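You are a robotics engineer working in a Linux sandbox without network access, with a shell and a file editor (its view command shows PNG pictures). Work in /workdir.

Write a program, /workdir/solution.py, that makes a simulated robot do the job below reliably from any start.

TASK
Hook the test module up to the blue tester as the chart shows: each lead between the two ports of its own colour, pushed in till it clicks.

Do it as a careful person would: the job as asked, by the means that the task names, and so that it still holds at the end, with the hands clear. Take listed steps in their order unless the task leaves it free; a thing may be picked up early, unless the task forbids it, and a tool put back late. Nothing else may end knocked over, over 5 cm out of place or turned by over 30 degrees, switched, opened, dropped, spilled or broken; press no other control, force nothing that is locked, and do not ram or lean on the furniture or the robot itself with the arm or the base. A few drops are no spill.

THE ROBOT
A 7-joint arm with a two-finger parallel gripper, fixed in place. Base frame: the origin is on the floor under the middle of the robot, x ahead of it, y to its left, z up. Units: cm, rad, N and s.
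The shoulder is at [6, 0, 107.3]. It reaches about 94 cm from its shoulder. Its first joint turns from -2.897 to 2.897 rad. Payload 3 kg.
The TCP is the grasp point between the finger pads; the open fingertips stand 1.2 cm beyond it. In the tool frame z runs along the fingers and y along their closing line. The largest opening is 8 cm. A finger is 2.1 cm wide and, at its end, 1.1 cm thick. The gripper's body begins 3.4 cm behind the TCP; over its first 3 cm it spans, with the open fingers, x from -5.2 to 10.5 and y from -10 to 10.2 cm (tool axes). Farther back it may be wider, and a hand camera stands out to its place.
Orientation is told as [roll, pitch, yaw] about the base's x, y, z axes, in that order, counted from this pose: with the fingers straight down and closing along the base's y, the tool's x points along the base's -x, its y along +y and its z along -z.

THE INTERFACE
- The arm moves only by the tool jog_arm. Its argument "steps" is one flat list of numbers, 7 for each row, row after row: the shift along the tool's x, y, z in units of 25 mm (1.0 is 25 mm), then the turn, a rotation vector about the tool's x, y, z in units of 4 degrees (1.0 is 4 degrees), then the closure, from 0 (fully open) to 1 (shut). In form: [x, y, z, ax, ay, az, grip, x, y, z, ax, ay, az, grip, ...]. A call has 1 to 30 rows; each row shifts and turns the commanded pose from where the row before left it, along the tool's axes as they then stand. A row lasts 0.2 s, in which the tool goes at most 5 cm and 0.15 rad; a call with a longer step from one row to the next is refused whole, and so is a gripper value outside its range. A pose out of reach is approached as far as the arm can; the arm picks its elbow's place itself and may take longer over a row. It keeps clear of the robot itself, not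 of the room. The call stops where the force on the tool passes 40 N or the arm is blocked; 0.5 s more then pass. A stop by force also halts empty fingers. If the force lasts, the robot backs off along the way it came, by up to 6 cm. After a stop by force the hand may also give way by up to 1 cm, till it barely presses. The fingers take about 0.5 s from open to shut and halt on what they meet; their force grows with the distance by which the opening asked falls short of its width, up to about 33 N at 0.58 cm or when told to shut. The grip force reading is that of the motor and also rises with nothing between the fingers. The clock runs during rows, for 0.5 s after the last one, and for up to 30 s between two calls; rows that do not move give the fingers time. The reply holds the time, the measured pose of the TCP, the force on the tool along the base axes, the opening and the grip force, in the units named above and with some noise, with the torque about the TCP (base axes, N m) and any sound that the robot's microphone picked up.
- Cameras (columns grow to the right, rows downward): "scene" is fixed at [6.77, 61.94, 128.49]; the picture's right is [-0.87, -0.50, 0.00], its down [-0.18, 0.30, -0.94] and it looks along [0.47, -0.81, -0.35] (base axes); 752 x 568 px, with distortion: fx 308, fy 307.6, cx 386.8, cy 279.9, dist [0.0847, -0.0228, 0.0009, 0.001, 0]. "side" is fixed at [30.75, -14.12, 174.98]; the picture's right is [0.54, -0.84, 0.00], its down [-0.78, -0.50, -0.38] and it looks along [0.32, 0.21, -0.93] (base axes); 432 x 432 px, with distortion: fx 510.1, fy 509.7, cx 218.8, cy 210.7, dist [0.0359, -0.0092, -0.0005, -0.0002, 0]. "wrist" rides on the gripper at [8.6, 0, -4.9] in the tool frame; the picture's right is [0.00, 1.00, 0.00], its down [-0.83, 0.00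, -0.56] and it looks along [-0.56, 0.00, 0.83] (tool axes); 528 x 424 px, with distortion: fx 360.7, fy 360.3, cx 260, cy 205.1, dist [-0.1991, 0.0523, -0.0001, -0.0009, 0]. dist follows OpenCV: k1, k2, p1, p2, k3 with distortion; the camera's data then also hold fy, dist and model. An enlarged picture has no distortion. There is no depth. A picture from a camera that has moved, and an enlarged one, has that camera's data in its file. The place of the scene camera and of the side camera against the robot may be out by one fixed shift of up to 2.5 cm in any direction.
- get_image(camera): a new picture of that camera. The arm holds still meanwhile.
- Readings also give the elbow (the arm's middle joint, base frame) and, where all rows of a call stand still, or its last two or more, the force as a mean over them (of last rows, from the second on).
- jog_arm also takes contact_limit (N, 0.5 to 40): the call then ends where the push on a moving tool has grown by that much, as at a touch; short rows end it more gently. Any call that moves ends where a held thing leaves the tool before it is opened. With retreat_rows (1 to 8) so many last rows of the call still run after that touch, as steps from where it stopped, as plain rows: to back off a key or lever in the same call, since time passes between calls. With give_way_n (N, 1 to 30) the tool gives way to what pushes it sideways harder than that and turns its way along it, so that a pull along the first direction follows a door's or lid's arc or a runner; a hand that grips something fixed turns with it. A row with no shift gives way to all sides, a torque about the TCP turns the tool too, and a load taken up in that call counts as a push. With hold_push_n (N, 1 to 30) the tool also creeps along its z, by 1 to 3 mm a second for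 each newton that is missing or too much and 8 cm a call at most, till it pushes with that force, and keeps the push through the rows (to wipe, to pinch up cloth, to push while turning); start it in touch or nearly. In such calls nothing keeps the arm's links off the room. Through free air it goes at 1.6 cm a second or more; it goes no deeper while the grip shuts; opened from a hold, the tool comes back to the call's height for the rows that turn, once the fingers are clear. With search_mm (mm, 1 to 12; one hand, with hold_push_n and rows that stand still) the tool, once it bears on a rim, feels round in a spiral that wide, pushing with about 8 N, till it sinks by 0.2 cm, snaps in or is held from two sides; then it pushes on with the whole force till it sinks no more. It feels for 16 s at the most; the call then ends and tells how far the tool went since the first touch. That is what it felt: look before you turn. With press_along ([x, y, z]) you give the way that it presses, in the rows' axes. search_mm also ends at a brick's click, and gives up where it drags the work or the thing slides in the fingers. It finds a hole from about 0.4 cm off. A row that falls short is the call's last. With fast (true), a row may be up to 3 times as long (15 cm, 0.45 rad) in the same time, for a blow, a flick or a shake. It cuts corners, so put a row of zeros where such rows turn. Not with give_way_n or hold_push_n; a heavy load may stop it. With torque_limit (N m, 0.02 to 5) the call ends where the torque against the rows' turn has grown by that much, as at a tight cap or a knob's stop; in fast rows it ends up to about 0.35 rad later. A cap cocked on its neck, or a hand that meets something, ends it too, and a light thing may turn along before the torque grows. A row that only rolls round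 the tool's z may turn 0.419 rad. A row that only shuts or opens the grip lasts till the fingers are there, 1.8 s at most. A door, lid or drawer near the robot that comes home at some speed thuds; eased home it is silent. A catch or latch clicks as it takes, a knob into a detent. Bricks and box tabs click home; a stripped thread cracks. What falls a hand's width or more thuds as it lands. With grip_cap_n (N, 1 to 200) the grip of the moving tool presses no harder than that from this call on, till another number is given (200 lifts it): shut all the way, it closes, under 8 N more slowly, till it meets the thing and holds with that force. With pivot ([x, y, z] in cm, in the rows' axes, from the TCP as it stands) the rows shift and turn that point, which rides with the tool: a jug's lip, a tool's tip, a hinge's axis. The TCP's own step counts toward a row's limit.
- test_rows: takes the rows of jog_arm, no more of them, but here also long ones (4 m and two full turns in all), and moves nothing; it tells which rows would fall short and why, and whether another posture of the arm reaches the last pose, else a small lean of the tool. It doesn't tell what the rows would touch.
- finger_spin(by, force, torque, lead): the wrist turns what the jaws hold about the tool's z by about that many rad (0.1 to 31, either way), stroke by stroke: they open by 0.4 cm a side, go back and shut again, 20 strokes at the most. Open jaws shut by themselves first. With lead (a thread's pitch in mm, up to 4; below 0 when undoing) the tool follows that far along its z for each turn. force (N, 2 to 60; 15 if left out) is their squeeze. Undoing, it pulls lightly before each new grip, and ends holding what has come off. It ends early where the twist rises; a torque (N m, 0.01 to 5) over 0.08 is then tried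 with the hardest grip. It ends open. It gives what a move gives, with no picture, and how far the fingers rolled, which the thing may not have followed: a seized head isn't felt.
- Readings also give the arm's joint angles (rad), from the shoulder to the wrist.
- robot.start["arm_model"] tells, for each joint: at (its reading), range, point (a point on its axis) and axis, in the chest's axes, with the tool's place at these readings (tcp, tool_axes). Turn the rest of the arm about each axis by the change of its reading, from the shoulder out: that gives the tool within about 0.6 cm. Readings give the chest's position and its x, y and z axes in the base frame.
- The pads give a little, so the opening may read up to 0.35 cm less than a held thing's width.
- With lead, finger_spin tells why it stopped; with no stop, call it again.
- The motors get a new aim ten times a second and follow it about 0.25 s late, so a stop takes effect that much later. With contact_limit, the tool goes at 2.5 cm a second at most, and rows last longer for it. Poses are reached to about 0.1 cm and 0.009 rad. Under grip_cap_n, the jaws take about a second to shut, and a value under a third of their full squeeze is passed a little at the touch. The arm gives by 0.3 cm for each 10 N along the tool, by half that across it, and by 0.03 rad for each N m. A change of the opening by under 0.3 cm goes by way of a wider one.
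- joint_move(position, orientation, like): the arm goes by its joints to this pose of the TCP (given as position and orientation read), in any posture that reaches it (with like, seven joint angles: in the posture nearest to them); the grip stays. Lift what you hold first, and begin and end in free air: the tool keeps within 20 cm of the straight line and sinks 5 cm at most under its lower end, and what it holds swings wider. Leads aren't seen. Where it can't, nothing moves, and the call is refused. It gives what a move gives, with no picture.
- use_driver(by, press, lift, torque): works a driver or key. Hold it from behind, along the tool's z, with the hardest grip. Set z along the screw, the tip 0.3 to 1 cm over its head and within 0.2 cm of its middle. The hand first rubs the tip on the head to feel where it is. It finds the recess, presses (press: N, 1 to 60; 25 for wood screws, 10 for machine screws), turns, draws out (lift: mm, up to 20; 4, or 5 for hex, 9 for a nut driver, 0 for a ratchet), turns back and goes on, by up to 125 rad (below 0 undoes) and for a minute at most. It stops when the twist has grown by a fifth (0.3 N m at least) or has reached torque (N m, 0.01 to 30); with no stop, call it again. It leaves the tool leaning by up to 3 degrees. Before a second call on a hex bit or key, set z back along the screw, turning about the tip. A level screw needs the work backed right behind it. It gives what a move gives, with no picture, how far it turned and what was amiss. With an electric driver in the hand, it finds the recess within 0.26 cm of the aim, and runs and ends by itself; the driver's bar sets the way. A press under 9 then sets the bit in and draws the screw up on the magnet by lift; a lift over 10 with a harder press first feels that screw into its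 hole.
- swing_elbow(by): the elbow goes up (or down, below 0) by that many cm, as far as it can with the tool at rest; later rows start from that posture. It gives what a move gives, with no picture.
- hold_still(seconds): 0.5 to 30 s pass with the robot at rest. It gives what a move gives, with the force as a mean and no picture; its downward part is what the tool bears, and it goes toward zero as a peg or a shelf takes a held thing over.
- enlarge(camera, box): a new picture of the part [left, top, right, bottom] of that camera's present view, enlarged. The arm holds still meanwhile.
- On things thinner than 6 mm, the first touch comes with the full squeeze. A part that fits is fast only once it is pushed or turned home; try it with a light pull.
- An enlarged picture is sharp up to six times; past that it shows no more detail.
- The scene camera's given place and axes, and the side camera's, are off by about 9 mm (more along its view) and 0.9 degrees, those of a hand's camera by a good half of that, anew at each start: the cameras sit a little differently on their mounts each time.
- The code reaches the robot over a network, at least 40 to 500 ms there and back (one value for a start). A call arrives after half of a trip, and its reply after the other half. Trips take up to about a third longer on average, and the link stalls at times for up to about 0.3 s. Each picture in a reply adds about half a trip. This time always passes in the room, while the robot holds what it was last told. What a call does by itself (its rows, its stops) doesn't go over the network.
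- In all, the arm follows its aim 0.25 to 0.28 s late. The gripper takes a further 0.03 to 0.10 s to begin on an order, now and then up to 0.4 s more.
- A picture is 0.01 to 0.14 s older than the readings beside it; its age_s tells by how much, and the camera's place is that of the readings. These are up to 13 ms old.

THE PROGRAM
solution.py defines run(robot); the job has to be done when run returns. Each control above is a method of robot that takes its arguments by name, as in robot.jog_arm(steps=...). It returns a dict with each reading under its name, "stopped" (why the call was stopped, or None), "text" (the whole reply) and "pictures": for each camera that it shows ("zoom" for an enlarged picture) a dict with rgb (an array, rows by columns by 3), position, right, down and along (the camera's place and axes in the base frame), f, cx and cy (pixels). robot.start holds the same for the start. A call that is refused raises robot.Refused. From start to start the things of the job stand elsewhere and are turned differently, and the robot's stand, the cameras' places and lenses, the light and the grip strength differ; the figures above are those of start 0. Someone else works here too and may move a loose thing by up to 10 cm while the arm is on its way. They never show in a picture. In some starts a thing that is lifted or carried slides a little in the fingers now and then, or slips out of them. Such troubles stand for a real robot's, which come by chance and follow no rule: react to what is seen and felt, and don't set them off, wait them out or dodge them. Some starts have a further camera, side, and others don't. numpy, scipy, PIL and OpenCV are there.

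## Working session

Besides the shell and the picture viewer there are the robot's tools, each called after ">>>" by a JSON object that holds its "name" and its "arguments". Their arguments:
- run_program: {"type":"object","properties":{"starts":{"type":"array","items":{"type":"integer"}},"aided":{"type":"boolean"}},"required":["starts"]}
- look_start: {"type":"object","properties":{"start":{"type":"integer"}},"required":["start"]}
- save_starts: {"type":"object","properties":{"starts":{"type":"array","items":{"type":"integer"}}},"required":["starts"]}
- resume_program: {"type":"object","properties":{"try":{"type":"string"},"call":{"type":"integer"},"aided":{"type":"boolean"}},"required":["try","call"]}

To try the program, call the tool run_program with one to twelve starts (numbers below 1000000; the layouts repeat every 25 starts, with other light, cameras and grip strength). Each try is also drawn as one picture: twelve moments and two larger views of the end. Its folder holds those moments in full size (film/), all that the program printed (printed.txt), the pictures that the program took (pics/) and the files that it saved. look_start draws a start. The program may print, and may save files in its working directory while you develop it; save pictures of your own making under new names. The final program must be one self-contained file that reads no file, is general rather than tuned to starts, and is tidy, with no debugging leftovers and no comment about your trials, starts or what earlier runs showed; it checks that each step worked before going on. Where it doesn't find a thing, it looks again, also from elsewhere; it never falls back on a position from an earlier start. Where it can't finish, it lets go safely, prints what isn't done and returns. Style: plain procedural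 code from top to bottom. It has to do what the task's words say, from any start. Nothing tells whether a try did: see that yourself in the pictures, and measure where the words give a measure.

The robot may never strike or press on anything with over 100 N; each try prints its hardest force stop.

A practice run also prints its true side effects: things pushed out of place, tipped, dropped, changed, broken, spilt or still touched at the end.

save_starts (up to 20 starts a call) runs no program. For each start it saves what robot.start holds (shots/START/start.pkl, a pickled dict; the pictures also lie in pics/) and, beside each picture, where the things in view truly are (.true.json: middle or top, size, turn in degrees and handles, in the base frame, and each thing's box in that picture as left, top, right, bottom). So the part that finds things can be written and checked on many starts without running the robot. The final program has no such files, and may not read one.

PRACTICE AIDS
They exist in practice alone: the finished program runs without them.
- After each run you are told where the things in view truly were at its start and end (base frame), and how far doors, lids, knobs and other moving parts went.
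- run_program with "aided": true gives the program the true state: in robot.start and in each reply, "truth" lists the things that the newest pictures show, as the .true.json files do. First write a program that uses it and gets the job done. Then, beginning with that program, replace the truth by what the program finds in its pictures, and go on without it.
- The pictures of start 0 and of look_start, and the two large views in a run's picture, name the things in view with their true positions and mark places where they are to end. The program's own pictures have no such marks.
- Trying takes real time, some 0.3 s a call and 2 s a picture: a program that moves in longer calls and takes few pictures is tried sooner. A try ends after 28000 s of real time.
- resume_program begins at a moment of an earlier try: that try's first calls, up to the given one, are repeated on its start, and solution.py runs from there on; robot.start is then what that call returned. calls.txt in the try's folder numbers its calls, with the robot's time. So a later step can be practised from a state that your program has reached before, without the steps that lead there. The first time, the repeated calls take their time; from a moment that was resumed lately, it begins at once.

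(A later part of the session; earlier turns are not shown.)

View /tmp/m.png

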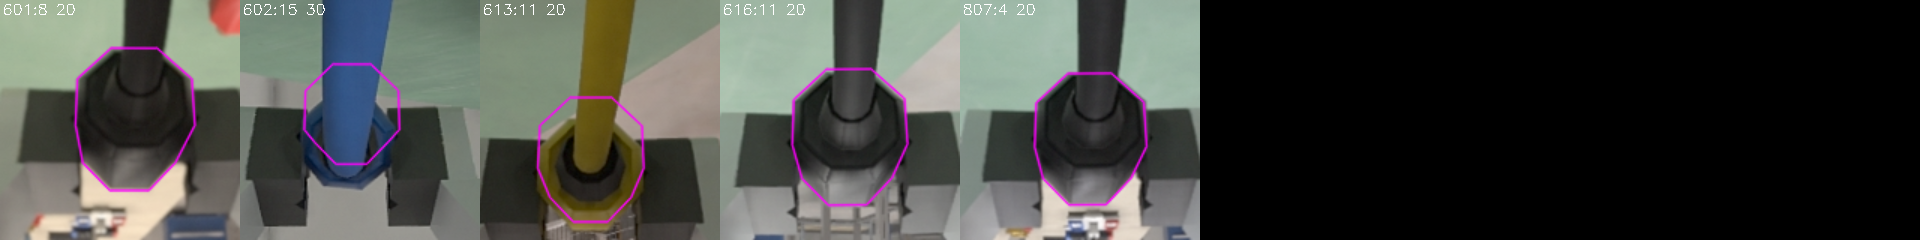

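```bash
cd /workdir; ls; ls dev; wc -l dev/p*.py; cat dev/build.sh; cat /tmp/t5.py; grep -n "def fit_lying_plug" -A28 dev/p2.py
```

```text
dev
pics
runs
shots
solution.py
start0
__pycache__
base.py
build.sh
dbg.py
drags.py
ed.py
g.py
keep
maps.py
mkresume.py
mont.py
p1.py
p1_run012.py
p1_run016.py
p1_run019.py
p1_run021.py
p1_run023.py
p1_run027.py
p2.py
p2_run012.py
p2_run016.py
p2_run019.py
p2_run021.py
p2_run023.py
p2_run027.py
p3.py
p3_old.py
p3_prehaul.py
p3_run012.py
p3_run016.py
p3_run019.py
p3_run021.py
p3_run023.py
p3_run027.py
p9.py
p9_run027.py
pair.py
rests.py
solution_run010.py
solution_run019.py
solution_run021.py
stage.py
stage2.py
strip.py
trace.py
util.py
   454 dev/p1.py
   424 dev/p1_run012.py
   435 dev/p1_run016.py
   438 dev/p1_run019.py
   447 dev/p1_run021.py
   449 dev/p1_run023.py
   449 dev/p1_run027.py
   437 dev/p2.py
   319 dev/p2_run012.py
   323 dev/p2_run016.py
   333 dev/p2_run019.py
   335 dev/p2_run021.py
   357 dev/p2_run023.py
   407 dev/p2_run027.py
  1084 dev/p3.py
   549 dev/p3_old.py
   950 dev/p3_prehaul.py
   650 dev/p3_run012.py
   772 dev/p3_run016.py
   834 dev/p3_run019.py
   865 dev/p3_run021.py
   937 dev/p3_run023.py
  1035 dev/p3_run027.py
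    65 dev/p9.py
    65 dev/p9_run027.py
     9 dev/pair.py
 13422 total
#!/bin/bash
cd /workdir
if [ "$1" = final ]; then cat dev/p1.py dev/p2.py dev/p3.py dev/p9.py | grep -v '# DBG$' > solution.py
else cat dev/p1.py dev/p2.py dev/p3.py dev/p9.py dev/dbg.py > solution.py; fi
cp solution.py /tmp/sol.py; python -m py_compile solution.py && python -m pyflakes solution.py 2>/dev/null; rm -rf __pycache__
import sys,gzip,os; sys.path.insert(0,'/tmp')
from t2 import *
def one(d):
    out=[]; fs=pics(d); ts=times(d)[-len(fs):]
    for m in moves(d):
        L=[l for l in m.lines if 'look q' in l]
        if len(L)!=2 or float(L[1].split()[1][1:])>0.92: continue
        job=light(d,m.n); p=[q for q in job.plugs if q.port==m.port][0]; k=[i for i,t in enumerate(ts) if t>m.t+1.5][:2]
        vs=[loadview(fs[i]) for i in k]; a=fit_plug(job,vs[:1],make_plug(p.colour,p.middle,p.heading),(2,2,.05,20,1)); t=time.time(); f=fit_lying_plug(job,vs,a); t=time.time()-t
        im=None
        if abs(f.rise)>3:
            ims=[]
            for v in vs:
                im=v.raw[...,::-1].copy(); draw(job,v,f,im); c=project(v,job.mount,f.middle).astype(int); ims.append(cv2.resize(im[max(c[1]-60,0):,max(c[0]-60,0):][:120,:120],(160,160)))
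            im=np.vstack(ims); cv2.putText(im,f'{d[-3:]}:{m.n} {f.rise:.0f} {f.quality:.2f}',(2,14),0,.45,(255,255,255),1)
        out.append((im,f"{d[5:]}:{m.n} {m.action} {p.colour} old {L[1].split()[1]} {L[1].split()[-1]} new q{f.quality:.2f} r{f.rise:.0f} z{f.middle[2]-p.middle[2]:.2f} ok {any('snaps 1' in l for l in m.lines)} {t:.1f}s"))
    return out
if __name__=='__main__':
    R=sum(Pool(2).map(one,sorted(glob.glob('runs/02[378]_start*'))+['runs/030_start807']),[]); print(len(R))
    ims=[r[0] for r in R if r[0] is not None]; print('\n'.join(r[1] for r in R if r[0] is not None))
    while len(ims)%12: ims.append(ims[0]*0)
    cv2.imwrite('/tmp/m.png',np.vstack([np.hstack(ims[i:i+12]) for i in range(0,len(ims),12)]))
133:def fit_lying_plug(job, views, guess):
134-    """Fit a plug on the bench to two close pictures; it counts as level unless a tipped pose fits clearly better."""
135-    fits = []
136-    for rise in (0.0, -15.0, -30.0):
137-        radius, (cos, sin) = BODY_RADIUS[guess.colour], np.abs(frame(0.0, rise)[::2, 0])
138-        middle = np.r_[guess.middle[:2], job.bench + radius * cos + BODY_LENGTH / 2 * sin]
139-        start = make_plug(guess.colour, middle, guess.heading, rise)
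140-        fits.append(fit_plug(job, views, start, (2.0, 2.0, 0.15, 20.0, 5.0)))
141-        if not rise and abs(fits[0].middle[2] - middle[2]) < 0.17 and abs(fits[0].rise) < 6.0:
142-            fits = [fit_plug(job, views, start, (2.0, 2.0, 0.01, 20.0, 0.05))]
143-    return max(fits, key=lambda fit: fit.quality + 0.15 * (fit is fits[0]))
144-
145-
146-def port_is_empty(job, view, port):
147-    """Whether the picture shows the whole ring of this port, or the bench where the rear of its plug would be."""
148-    body = [[x, y, 0.0] for x in (-1.4, -0.9, -0.4) for y in (-0.4, 0.0, 0.4)]
149-    pixels = project(view, job.mount, plug_points(seated_plug(job, *port), body))
150-    rings = [(match.kind, match.colour) for match in match_discs(job, view, 0.4)]
151-    return port in rings or sample(view.bench, pixels).mean() > 0.5
152-
153-
154-def is_home(job, view, home):
155-    """Whether the picture shows a plug where it would be if pushed fully into its port."""
156-    plug = fit_plug(job, [view], home, (1.0, 0.1, 0.1, 1.0, 1.0))
157-    print(f'  check {home.port[0][0]}-{home.colour} q{plug.quality:.2f} out {(home.middle - plug.middle) @ ahead(home.heading):.2f}')  # DBG
158-    return plug.quality > 0.75 and -0.4 < (home.middle - plug.middle) @ ahead(home.heading) < 0.3
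159-
160-
161-def find_plug_standing_out(job, views, home):
```

```bash
cd /workdir; cat dev/p1.py
```

```text
"""Hook the test module up to the tester: each lead between the two ports of its own colour.

The wrist camera measures both boxes by the rings round their ports. Before each move it maps the plugs
and leads on the bench. A plug that can be gripped is pushed into its port until it clicks; one that
cannot is first raked away from a box or laid down in a free place. At the end every port is looked at.

Lengths are in cm, forces in N. A heading is an angle about the vertical in degrees; a tilt is
how far the fingers point ahead of straight down, away from the wrist camera.
"""
import collections
import copy
import functools
import itertools
from types import SimpleNamespace

import cv2
import numpy as np
from scipy import ndimage, sparse
from scipy.optimize import least_squares
from scipy.sparse.csgraph import dijkstra
from scipy.spatial.transform import Rotation

UP = np.array([0.0, 0.0, 1.0])
SHOULDER = np.array([6.0, 0.0, 107.3])
FINGERS_DOWN = np.diag([-1.0, 1.0, -1.0])
COLOURS = ("red", "black", "yellow", "blue")
BRIGHT_COLOURS = ("red", "yellow", "blue")
BENCH_GREEN = np.array([112.0, 138.0, 114.0])

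# The two boxes, measured from the middle of their row of ports; ports by their offset to the left.
BOX_KINDS = {
    "module": dict(width=31.0, depth=13.0, height=8.8,
                   ports=dict(red=10.5, black=3.5, yellow=-3.5, blue=-10.5)),
    "tester": dict(width=29.0, depth=15.0, height=13.0,
                   ports=dict(red=11.2, black=5.6, blue=0.0, yellow=-11.2)),
}
PORT_HEIGHT = 4.8
DISC_RADIUS = 1.5

# A plug is an eight-sided body with a pin in front and a black boot behind.
BODY_LENGTH = 3.4
BOOT_LENGTH = 1.1
BODY_RADIUS = dict(red=1.0, black=1.0, yellow=0.85, blue=0.85)
PIN_LENGTH = dict(red=1.5, black=1.5, yellow=0.9, blue=0.9)
LEAD_RADIUS = dict(red=0.28, black=0.28, yellow=0.19, blue=0.19)
LEAD_LENGTH = 54.0

# The gripper's body, the camera and the wrist, outlined by edges along the tool's y: (x, z, half length).
HAND_EDGES = ((-3.1, -3.4, 10.1), (0.0, -3.4, 10.1), (3.1, -3.4, 10.1), (0.0, -6.2, 11.0), (0.0, -9.0, 11.0),
              (-3.7, -3.7, 6.5), (-3.7, -5.3, 9.7), (-4.7, -5.0, 6.5), (-5.2, -5.0, 2.0), (-5.5, -6.4, 6.5),
              (-5.6, -9.0, 7.0), (-3.3, -9.0, 10.1), (3.7, -4.5, 5.0), (3.6, -5.9, 9.5), (3.8, -9.0, 9.5),
              (7.8, -4.0, 1.5), (9.6, -5.0, 1.5), (10.6, -6.4, 1.5), (10.9, -9.0, 1.5),
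              (5.2, -10.5, 10.0), (5.2, -13.0, 10.0), (5.2, -15.5, 10.0), (-5.2, -12.0, 10.0), (0.0, -13.0, 11.0))

# Inner ports come first, so that no plug has to be carried round a lead that already hangs from a port.
PORT_ORDER = (("module", "blue"), ("module", "yellow"), ("module", "black"), ("module", "red"),
              ("tester", "red"), ("tester", "black"), ("tester", "blue"), ("tester", "yellow"))

# The fingertips stay this far above the bench, so that a lead beside a plug is not pinched with it.
TIP_GAP = 0.45
# A lead that runs along a box can be gripped once it lies this far from it.
GRIP_GAP = 7.8
# The hand is turned at this small tilt, where the wrist is well bent and its joints cannot flip over.
UPRIGHT = 8.0
HOVER_HEIGHT = 14.0
MAP_CELL = 0.15
MOST_MOVES = 56


class GiveUp(Exception):
    """The job cannot be carried on."""


# ---------------------------------------------------------------- geometry

def ahead(heading):
    return np.array([np.cos(np.radians(heading)), np.sin(np.radians(heading)), 0.0])


def leftward(heading):
    return ahead(heading + 90.0)


def heading_of(vector):
    return float(np.degrees(np.arctan2(vector[1], vector[0])))


def wrap(angle):
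    return (angle + 180.0) % 360.0 - 180.0


def frame(heading, rise=0.0):
    """Axes (ahead, left, up) of something with this heading whose nose is raised by `rise`."""
    (cos, level), (sin, steep) = np.cos(np.radians([heading, rise])), np.sin(np.radians([heading, rise]))
    return np.array([[cos * level, -sin, -cos * steep], [sin * level, cos, -sin * steep], [steep, 0.0, level]])


def hand_axes(heading, tilt, lean=0.0):
    """Tool axes; `lean` raises the hand's left end."""
    cos, sin = np.cos(np.radians(lean)), np.sin(np.radians(lean))
    return frame(heading) @ np.array([[1, 0, 0], [0, cos, -sin], [0, sin, cos]]) @ frame(0.0, tilt) @ FINGERS_DOWN


# ---------------------------------------------------------------- the arm

def take_reading(job, reply):
    job.reply = reply
    job.tcp = np.array(reply["position"], float)
    job.axes = Rotation.from_euler("xyz", reply["orientation"]).as_matrix() @ FINGERS_DOWN
    job.joints = np.array(reply["joint angles"], float)
    job.snaps += sum(line.count("snap") + line.count("click")
                     for line in reply["text"].splitlines() if line.startswith("heard"))


def send_rows(job, rows, **options):
    """Run rows of jog_arm; returns False if they were stopped."""
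    for first in range(0, len(rows), 30):
        steps = [float(value) for row in rows[first:first + 30] for value in row]
        take_reading(job, job.robot.jog_arm(steps=steps, **options))
        if job.reply["stopped"]:
            if not options or 'its limit' in job.reply['stopped']: print('  STOP', options, job.reply['stopped'][:150], job.tcp, job.joints)  # DBG
            job.aim = (job.tcp, job.axes)
            return False
    return True


def follow(job, poses, step=4.0, **options):
    """Move in straight lines through (position, axes) poses; returns whether the last was reached."""
    rows = []
    for position, axes in poses:
        way = position - job.aim[0]
        turn = Rotation.from_matrix(job.aim[1].T @ axes).as_rotvec()
        count = int(max(np.linalg.norm(way) / step, np.linalg.norm(turn) / 0.12)) + 1
        for row in range(count):
            now = job.aim[1] @ Rotation.from_rotvec(turn * row / count).as_matrix()
            rows.append([*(now.T @ way / count / 2.5), *(np.degrees(turn) / count / 4.0), job.grip])
        job.aim = (np.array(position, float), axes)
    if not send_rows(job, rows, **options):
        return False
    turn_left = Rotation.from_matrix(job.axes.T @ job.aim[1]).magnitude()
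    if np.linalg.norm(job.aim[0] - job.tcp) > 1.2 or turn_left > 0.06:
        print('  SHORT', (job.aim[0]-job.tcp).round(1), round(turn_left,2), job.joints)  # DBG
        job.aim = (job.tcp, job.axes)
        return False
    return True


def go(job, position, axes, step=4.0, **options):
    return follow(job, [(position, axes)], step, **options)


def trim(job, position, axes, tolerance=0.06):
    """Take out the small error that is left between the measured pose and the wanted one."""
    for _ in range(3):
        turn_left = Rotation.from_matrix(job.axes.T @ axes).magnitude()
        if np.linalg.norm(position - job.tcp) < tolerance and turn_left < 0.012:
            return
        share = 0.75
        turn = Rotation.from_matrix(job.axes.T @ axes).as_rotvec()
        job.aim = (position - share * (position - job.tcp),
                   axes @ Rotation.from_rotvec(-share * turn).as_matrix())
        go(job, position, axes)


def set_opening(job, width):
    job.grip = float(np.clip(1.0 - width / 8.0, 0.0, 1.0))
    send_rows(job, [[0, 0, 0, 0, 0, 0, job.grip]])


def arm_pose(job, joints):
    """TCP, tool axes and Jacobian that the arm's model gives for these joint angles."""
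    model = job.robot.start["arm_model"]
    turn, offset, axes, points = np.eye(3), np.zeros(3), [], []
    for angle, rest, point, axis in zip(joints, model["at"], model["point"], model["axis"]):
        axes.append(turn @ axis)
        points.append(turn @ point + offset)
        joint = cv2.Rodrigues(np.array(axis) * (angle - rest))[0]
        offset = offset + turn @ (point - joint @ point)
        turn = turn @ joint
    tcp = turn @ model["tcp"] + offset
    jacobian = np.vstack([np.cross(axes, tcp - np.array(points)).T, 30.0 * np.array(axes).T])
    return tcp + job.robot.start["chest position"], turn @ np.array(model["tool_axes"]).T, jacobian


def bearing_of(position):
    """The heading of a place as seen from the shoulder."""
    return heading_of(position - SHOULDER)


def wrist_angle(position, axes):
    """Roughly where the last joint stands in this pose, in degrees."""
    return wrap(bearing_of(position) - heading_of(axes[:, 1]) + 135.0) - 45.0


def posture_for(job, position, axes):
    """Joint angles with the elbow up that reach the pose with some room to spare, or None."""
    low, high = (np.array(job.robot.start["arm_model"]["range"]) + [0.1, -0.1]).T
    high[1], low[2], high[2], low[3] = 1.35, -1.3, 1.3, 0.62
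    first, last = np.radians([bearing_of(position), wrist_angle(position, axes)])
    joints = np.array([first, 0.6, 0.0, 1.9, 0.0, 0.6, last])
    for _ in range(25):
        joints = np.clip(joints, low, high)
        tcp, tool, jacobian = arm_pose(job, joints)
        error = np.r_[position - tcp, 30.0 * cv2.Rodrigues(axes @ tool.T)[0].ravel()]
        if np.linalg.norm(error) < 0.1:
            return joints
        freedom = np.array([1.0, 1.0, 0.3, 1.0, 1.0, 1.0, 1.0])
        for _ in range(2):
            free = jacobian * freedom
            change = freedom * (free.T @ np.linalg.solve(free @ free.T + 0.5 * np.eye(6), error))
            freedom[((joints <= low) & (change < 0)) | ((joints >= high) & (change > 0))] = 0.0
        joints = joints + change * min(1.0, 0.4 / (np.abs(change).max() + 1e-9))
    return None


def travel(job, position, axes):
    """Go to a pose high over the bench and leave the arm in its plain elbow-up posture."""
    joints = posture_for(job, position, axes)
    if joints is None:
        return False
    orientation = Rotation.from_matrix(axes @ FINGERS_DOWN).as_euler("xyz")
    try:
        take_reading(job, job.robot.joint_move(position=position.tolist(), orientation=orientation.tolist(),
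                                               like=joints.tolist()))
    except job.robot.Refused:
        return go(job, position, axes)
    job.aim = (job.tcp, job.axes)
    if job.reply['stopped']: print('  TRAVEL STOP', job.reply['stopped'][:150], job.tcp, position.round(1))  # DBG
    return not job.reply["stopped"]


# ---------------------------------------------------------------- the wrist camera

def photograph(job):
    """A wrist picture, white-balanced on the green bench, with a map for each lead colour."""
    take_reading(job, job.robot.hold_still(seconds=0.6))
    view = develop(job.robot.get_image(camera="wrist")["pictures"]["wrist"])
    view.tcp, view.tool, view.opening = job.tcp, job.axes, job.reply["opening"]
    return view


def develop(picture):
    rgb = cv2.GaussianBlur(picture["rgb"].astype(np.float32), (0, 0), 0.6)
    r, g, b = rgb.transpose(2, 0, 1)
    green = (g > 1.07 * r) & (g > 1.05 * b) & (b > 0.55 * g) & (r > 0.55 * g) & (g > 40)
    if green.mean() > 0.08:
        rgb = rgb * (BENCH_GREEN / np.median(rgb[green], axis=0)).astype(np.float32)
    r, g, b = rgb.transpose(2, 0, 1)
    total = r + g + b + 6.0
    greenness = (g - (r + b) / 2) / total
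    chroma = (rgb.max(2) - rgb.min(2)) / total
    maps = dict(red=ramp((r - g) / total, 0.12, 0.32),
                yellow=ramp((np.minimum(r, g) - b) / total, 0.10, 0.22) * ramp((r - g) / total, 0.24, 0.16),
                blue=ramp((b - np.maximum(r, g)) / total, 0.03, 0.15),
                black=(ramp(greenness * total, 14, 7) * ramp(greenness, 0.068, 0.05)
                       * ramp(total, 470, 400) * ramp(chroma, 0.19, 0.13)))
    bench = ramp(greenness, 0.025, 0.05) * ramp(chroma, 0.2, 0.15) * (g > r) * (g > b)
    lens = np.array([[picture["f"], 0, picture["cx"]], [0, picture["fy"], picture["cy"]], [0, 0, 1.0]])
    return SimpleNamespace(rgb=rgb, maps=maps, bench=bench, lens=lens, dist=np.array(picture["dist"], float),
                           place=np.array(picture["position"], float),
                           axes=np.stack([picture["right"], picture["down"], picture["along"]], axis=1))


def ramp(values, zero_at, one_at):
    return np.clip((values - zero_at) / (one_at - zero_at), 0.0, 1.0)


def camera_pose(view, mount):
    """Place and axes of the camera, corrected by how it really sits on its mount."""
    return view.place + view.axes @ mount[:3], view.axes @ cv2.Rodrigues(mount[3:6])[0]


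def project(view, mount, points):
    place, axes = camera_pose(view, mount)
    local = (points - place) @ axes
    flat = local[..., :2] / np.maximum(local[..., 2:], 0.5)
    x, y = flat[..., 0], flat[..., 1]
    k1, k2, p1, p2, k3 = view.dist
    r2 = np.minimum(x * x + y * y, 2.0)
    radial = 1 + r2 * (k1 + r2 * (k2 + r2 * k3))
    column = x * radial + 2 * p1 * x * y + p2 * (r2 + 2 * x * x)
    row = y * radial + 2 * p2 * x * y + p1 * (r2 + 2 * y * y)
    return np.stack([column, row], axis=-1) * np.diag(view.lens)[:2] + view.lens[:2, 2]


def sight_lines(view, mount, pixels):
    place, axes = camera_pose(view, mount)
    flat = cv2.undistortPoints(np.array(pixels, float).reshape(-1, 1, 2), view.lens, view.dist)[:, 0]
    return place, np.c_[flat, np.ones(len(flat))] @ axes.T


def look_at(job, target, heading, tilt, distance, mover=go):
    """Put the target in the middle of the picture from this distance and photograph it."""
    axes = hand_axes(heading, tilt)
    position = target - axes @ (job.camera_place + distance * job.camera_along)
    if posture_for(job, position, axes) is None or not mover(job, position, axes):
        return None
    return photograph(job)


# ---------------------------------------------------------------- finding the boxes

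def find_discs(view):
    """The coloured rings round the ports, as (colour, middle pixel, long axis in pixels)."""
    discs = []
    rows, columns = view.bench.shape
    for colour in BRIGHT_COLOURS:
        mask = view.maps[colour] > 0.5
        for outline in cv2.findContours(mask.astype(np.uint8), cv2.RETR_LIST, cv2.CHAIN_APPROX_NONE)[0]:
            moments = cv2.moments(outline)
            left, top, width, height = cv2.boundingRect(outline)
            is_hole = cv2.contourArea(outline, oriented=True) > 0
            if is_hole or moments["m00"] < 45 or min(left, top, columns - left - width, rows - top - height) < 2:
                continue
            short, long = sorted(cv2.fitEllipse(outline)[1])
            misfit = abs(moments["m00"] / (np.pi / 4 * short * long) - 1)
            solidity = moments["m00"] / cv2.contourArea(cv2.convexHull(outline))
            if short < 0.35 * long or misfit > 0.04 or solidity < 1 - 1.1 / np.sqrt(moments["m00"]):
                continue
            middle = np.array([moments["m10"], moments["m01"]]) / moments["m00"]
            brightness = view.rgb[top:top + height, left:left + width].max(2)
            inner = view.rgb[round(middle[1]), round(middle[0])].max()
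            if inner < 0.85 * np.median(brightness[mask[top:top + height, left:left + width]]):
                discs.append((colour, middle, long + 1.0))
    return discs


def port_place(box, colour):
    return box.middle + BOX_KINDS[box.kind]["ports"][colour] * leftward(box.heading)


def find_box(view, mount, kind):
    """A box from one picture: three rings on a level line with the spacing of its ports."""
    discs = find_discs(view)
    offsets = np.array([BOX_KINDS[kind]["ports"][colour] for colour in BRIGHT_COLOURS])
    best, best_misfit = None, 0.45
    for trio in itertools.product(*[[disc for disc in discs if disc[0] == colour] for colour in BRIGHT_COLOURS]):
        place, lines = sight_lines(view, mount, [disc[1] for disc in trio])
        if lines[:, 2].max() > -0.1:
            continue
        unit_drop = lines / -lines[:, 2:]
        slope, middle = np.polyfit(offsets, unit_drop, 1)
        drop = 1 / np.linalg.norm(slope)
        misfit = drop * np.abs(unit_drop - middle - np.outer(offsets, slope)).max()
        radii = np.array([disc[2] for disc in trio]) * drop / -lines[:, 2] / view.lens[0, 0] / 2
        heading = heading_of(slope) - 90.0
        if misfit < best_misfit and abs(radii.mean() / DISC_RADIUS - 1) < 0.15 and middle @ ahead(heading) > 0:
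            best = SimpleNamespace(kind=kind, middle=place + drop * middle, heading=heading)
            best_misfit = misfit
    return best


def disc_middle(view, mount, box, colour):
    """Where the middle of the area of a port's ring should lie in the picture."""
    turn = np.linspace(0, 2 * np.pi, 12, endpoint=False)[:, None]
    rim = port_place(box, colour) + DISC_RADIUS * (np.cos(turn) * leftward(box.heading) + np.sin(turn) * UP)
    pixels = project(view, mount, rim)
    following = np.roll(pixels, 1, axis=0)
    areas = pixels[:, 0] * following[:, 1] - pixels[:, 1] * following[:, 0]
    return areas @ (pixels + following) / (3 * areas.sum())


def match_discs(job, view, reach):
    """Pair the rings in a picture with the ports that lie within `reach` of them."""
    matches = []
    for colour, middle, size in find_discs(view):
        for box in job.boxes.values():
            if np.linalg.norm(disc_middle(view, job.mount, box, colour) - middle) < size * reach / (2 * DISC_RADIUS):
                matches.append(SimpleNamespace(view=view, kind=box.kind, colour=colour, middle=middle))
    return matches


def adjust(job):
    """Fit the camera's mount and the boxes to the rings seen; returns the error left, in pixels."""
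    kinds = list(job.boxes)

    def unpack(values):
        return {kind: SimpleNamespace(kind=kind, middle=part[:3], heading=part[3])
                for kind, part in zip(kinds, values[6:].reshape(-1, 4))}

    def errors(values):
        boxes = unpack(values)
        pixels = [disc_middle(match.view, values[:6], boxes[match.kind], match.colour) - match.middle
                  for match in job.matches]
        return np.r_[np.ravel(pixels), 0.3 * values[:3], 15.0 * values[3:6], 0.01 * (values[6:] - first[6:])]

    first = np.concatenate([job.mount] + [np.r_[box.middle, box.heading] for box in job.boxes.values()])
    fit = least_squares(errors, first, loss="soft_l1", f_scale=0.4, x_scale="jac")
    job.mount, job.boxes = fit.x[:6], unpack(fit.x)
    return float(np.median(np.linalg.norm(fit.fun[:2 * len(job.matches)].reshape(-1, 2), axis=1)))


def update_box(job, found, tolerance=0.0):
    """Take a box's place as found unless it is known to within `tolerance`; returns whether it was taken."""
    known = found and job.boxes.get(found.kind)
    if found is None or known and all(np.linalg.norm(port_place(found, colour) - port_place(known, colour)) < tolerance
                                      for colour in COLOURS):
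        return False
    if tolerance: print('  MOVED', found, known)  # DBG
    job.boxes[found.kind] = found
    job.matches = [match for match in job.matches if match.kind != found.kind]
    return True


def search_boxes(job):
    """Look round from above until both boxes have been seen."""
    bearing = bearing_of(job.tcp)
    shoulder = np.r_[SHOULDER[:2], job.tcp[2]]
    for radius, rise, tilt in ((38.0, 0.0, 8.0), (46.0, -3.0, 16.0), (32.0, 8.0, 4.0)):
        for swing in (0, 25, -25, 50, -50, 80, -80):
            heading = bearing + swing
            if job.boxes and swing:
                known = next(iter(job.boxes.values()))
                other = known.middle + leftward(known.heading) * (30.0 if known.kind == "tester" else -30.0)
                heading = bearing_of(other) + 0.2 * swing
            if not travel(job, shoulder + radius * ahead(heading) + rise * UP, hand_axes(heading, tilt)):
                continue
            view = photograph(job)
            for kind in BOX_KINDS.keys() - job.boxes.keys():
                update_box(job, find_box(view, job.mount, kind))
            if len(job.boxes) == 2:
                return
    raise GiveUp("the module and the tester were not both found")


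def set_station(job):
    """The bench's height, and the place and heading of the two boxes taken together."""
    job.centre = np.mean([box.middle for box in job.boxes.values()], axis=0) - PORT_HEIGHT * UP
    job.heading = heading_of(sum(ahead(box.heading) for box in job.boxes.values()))
    job.bench = job.centre[2]


def measure_boxes(job, kinds):
    """Photograph the rows of ports from several sides to fix these boxes and the camera's mount."""
    def rings_seen(kind):
        return sum(match.kind == kind for match in job.matches)

    near = ((0, 5, 36.0), (35, 18, 27.0), (-35, 18, 27.0), (0, 28, 22.0))
    for stations in (near, ((0, 0, 42.0), (20, 0, 32.0), (-20, 25, 25.0)), near):
        for kind in kinds:
            for swing, tilt, distance in stations:
                box = job.boxes[kind]
                view = look_at(job, box.middle + 2.0 * UP, box.heading + swing, tilt, distance,
                               travel if tilt < 10 else go)
                if view:
                    update_box(job, find_box(view, job.mount, kind), 2.5 if rings_seen(kind) else 0.0)
                    job.matches += match_discs(job, view, 3.0)
                    if job.matches:
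                        adjust(job)
            go(job, job.tcp + 10.0 * UP, job.axes)
        print('DBG calib', [rings_seen(k) for k in BOX_KINDS], round(adjust(job), 3), [(b.middle.round(2), round(b.heading, 2)) for b in job.boxes.values()])  # DBG
        if min(map(rings_seen, kinds)) >= 7 and adjust(job) < 0.6:
            return
    raise GiveUp("the ports could not be measured")
```

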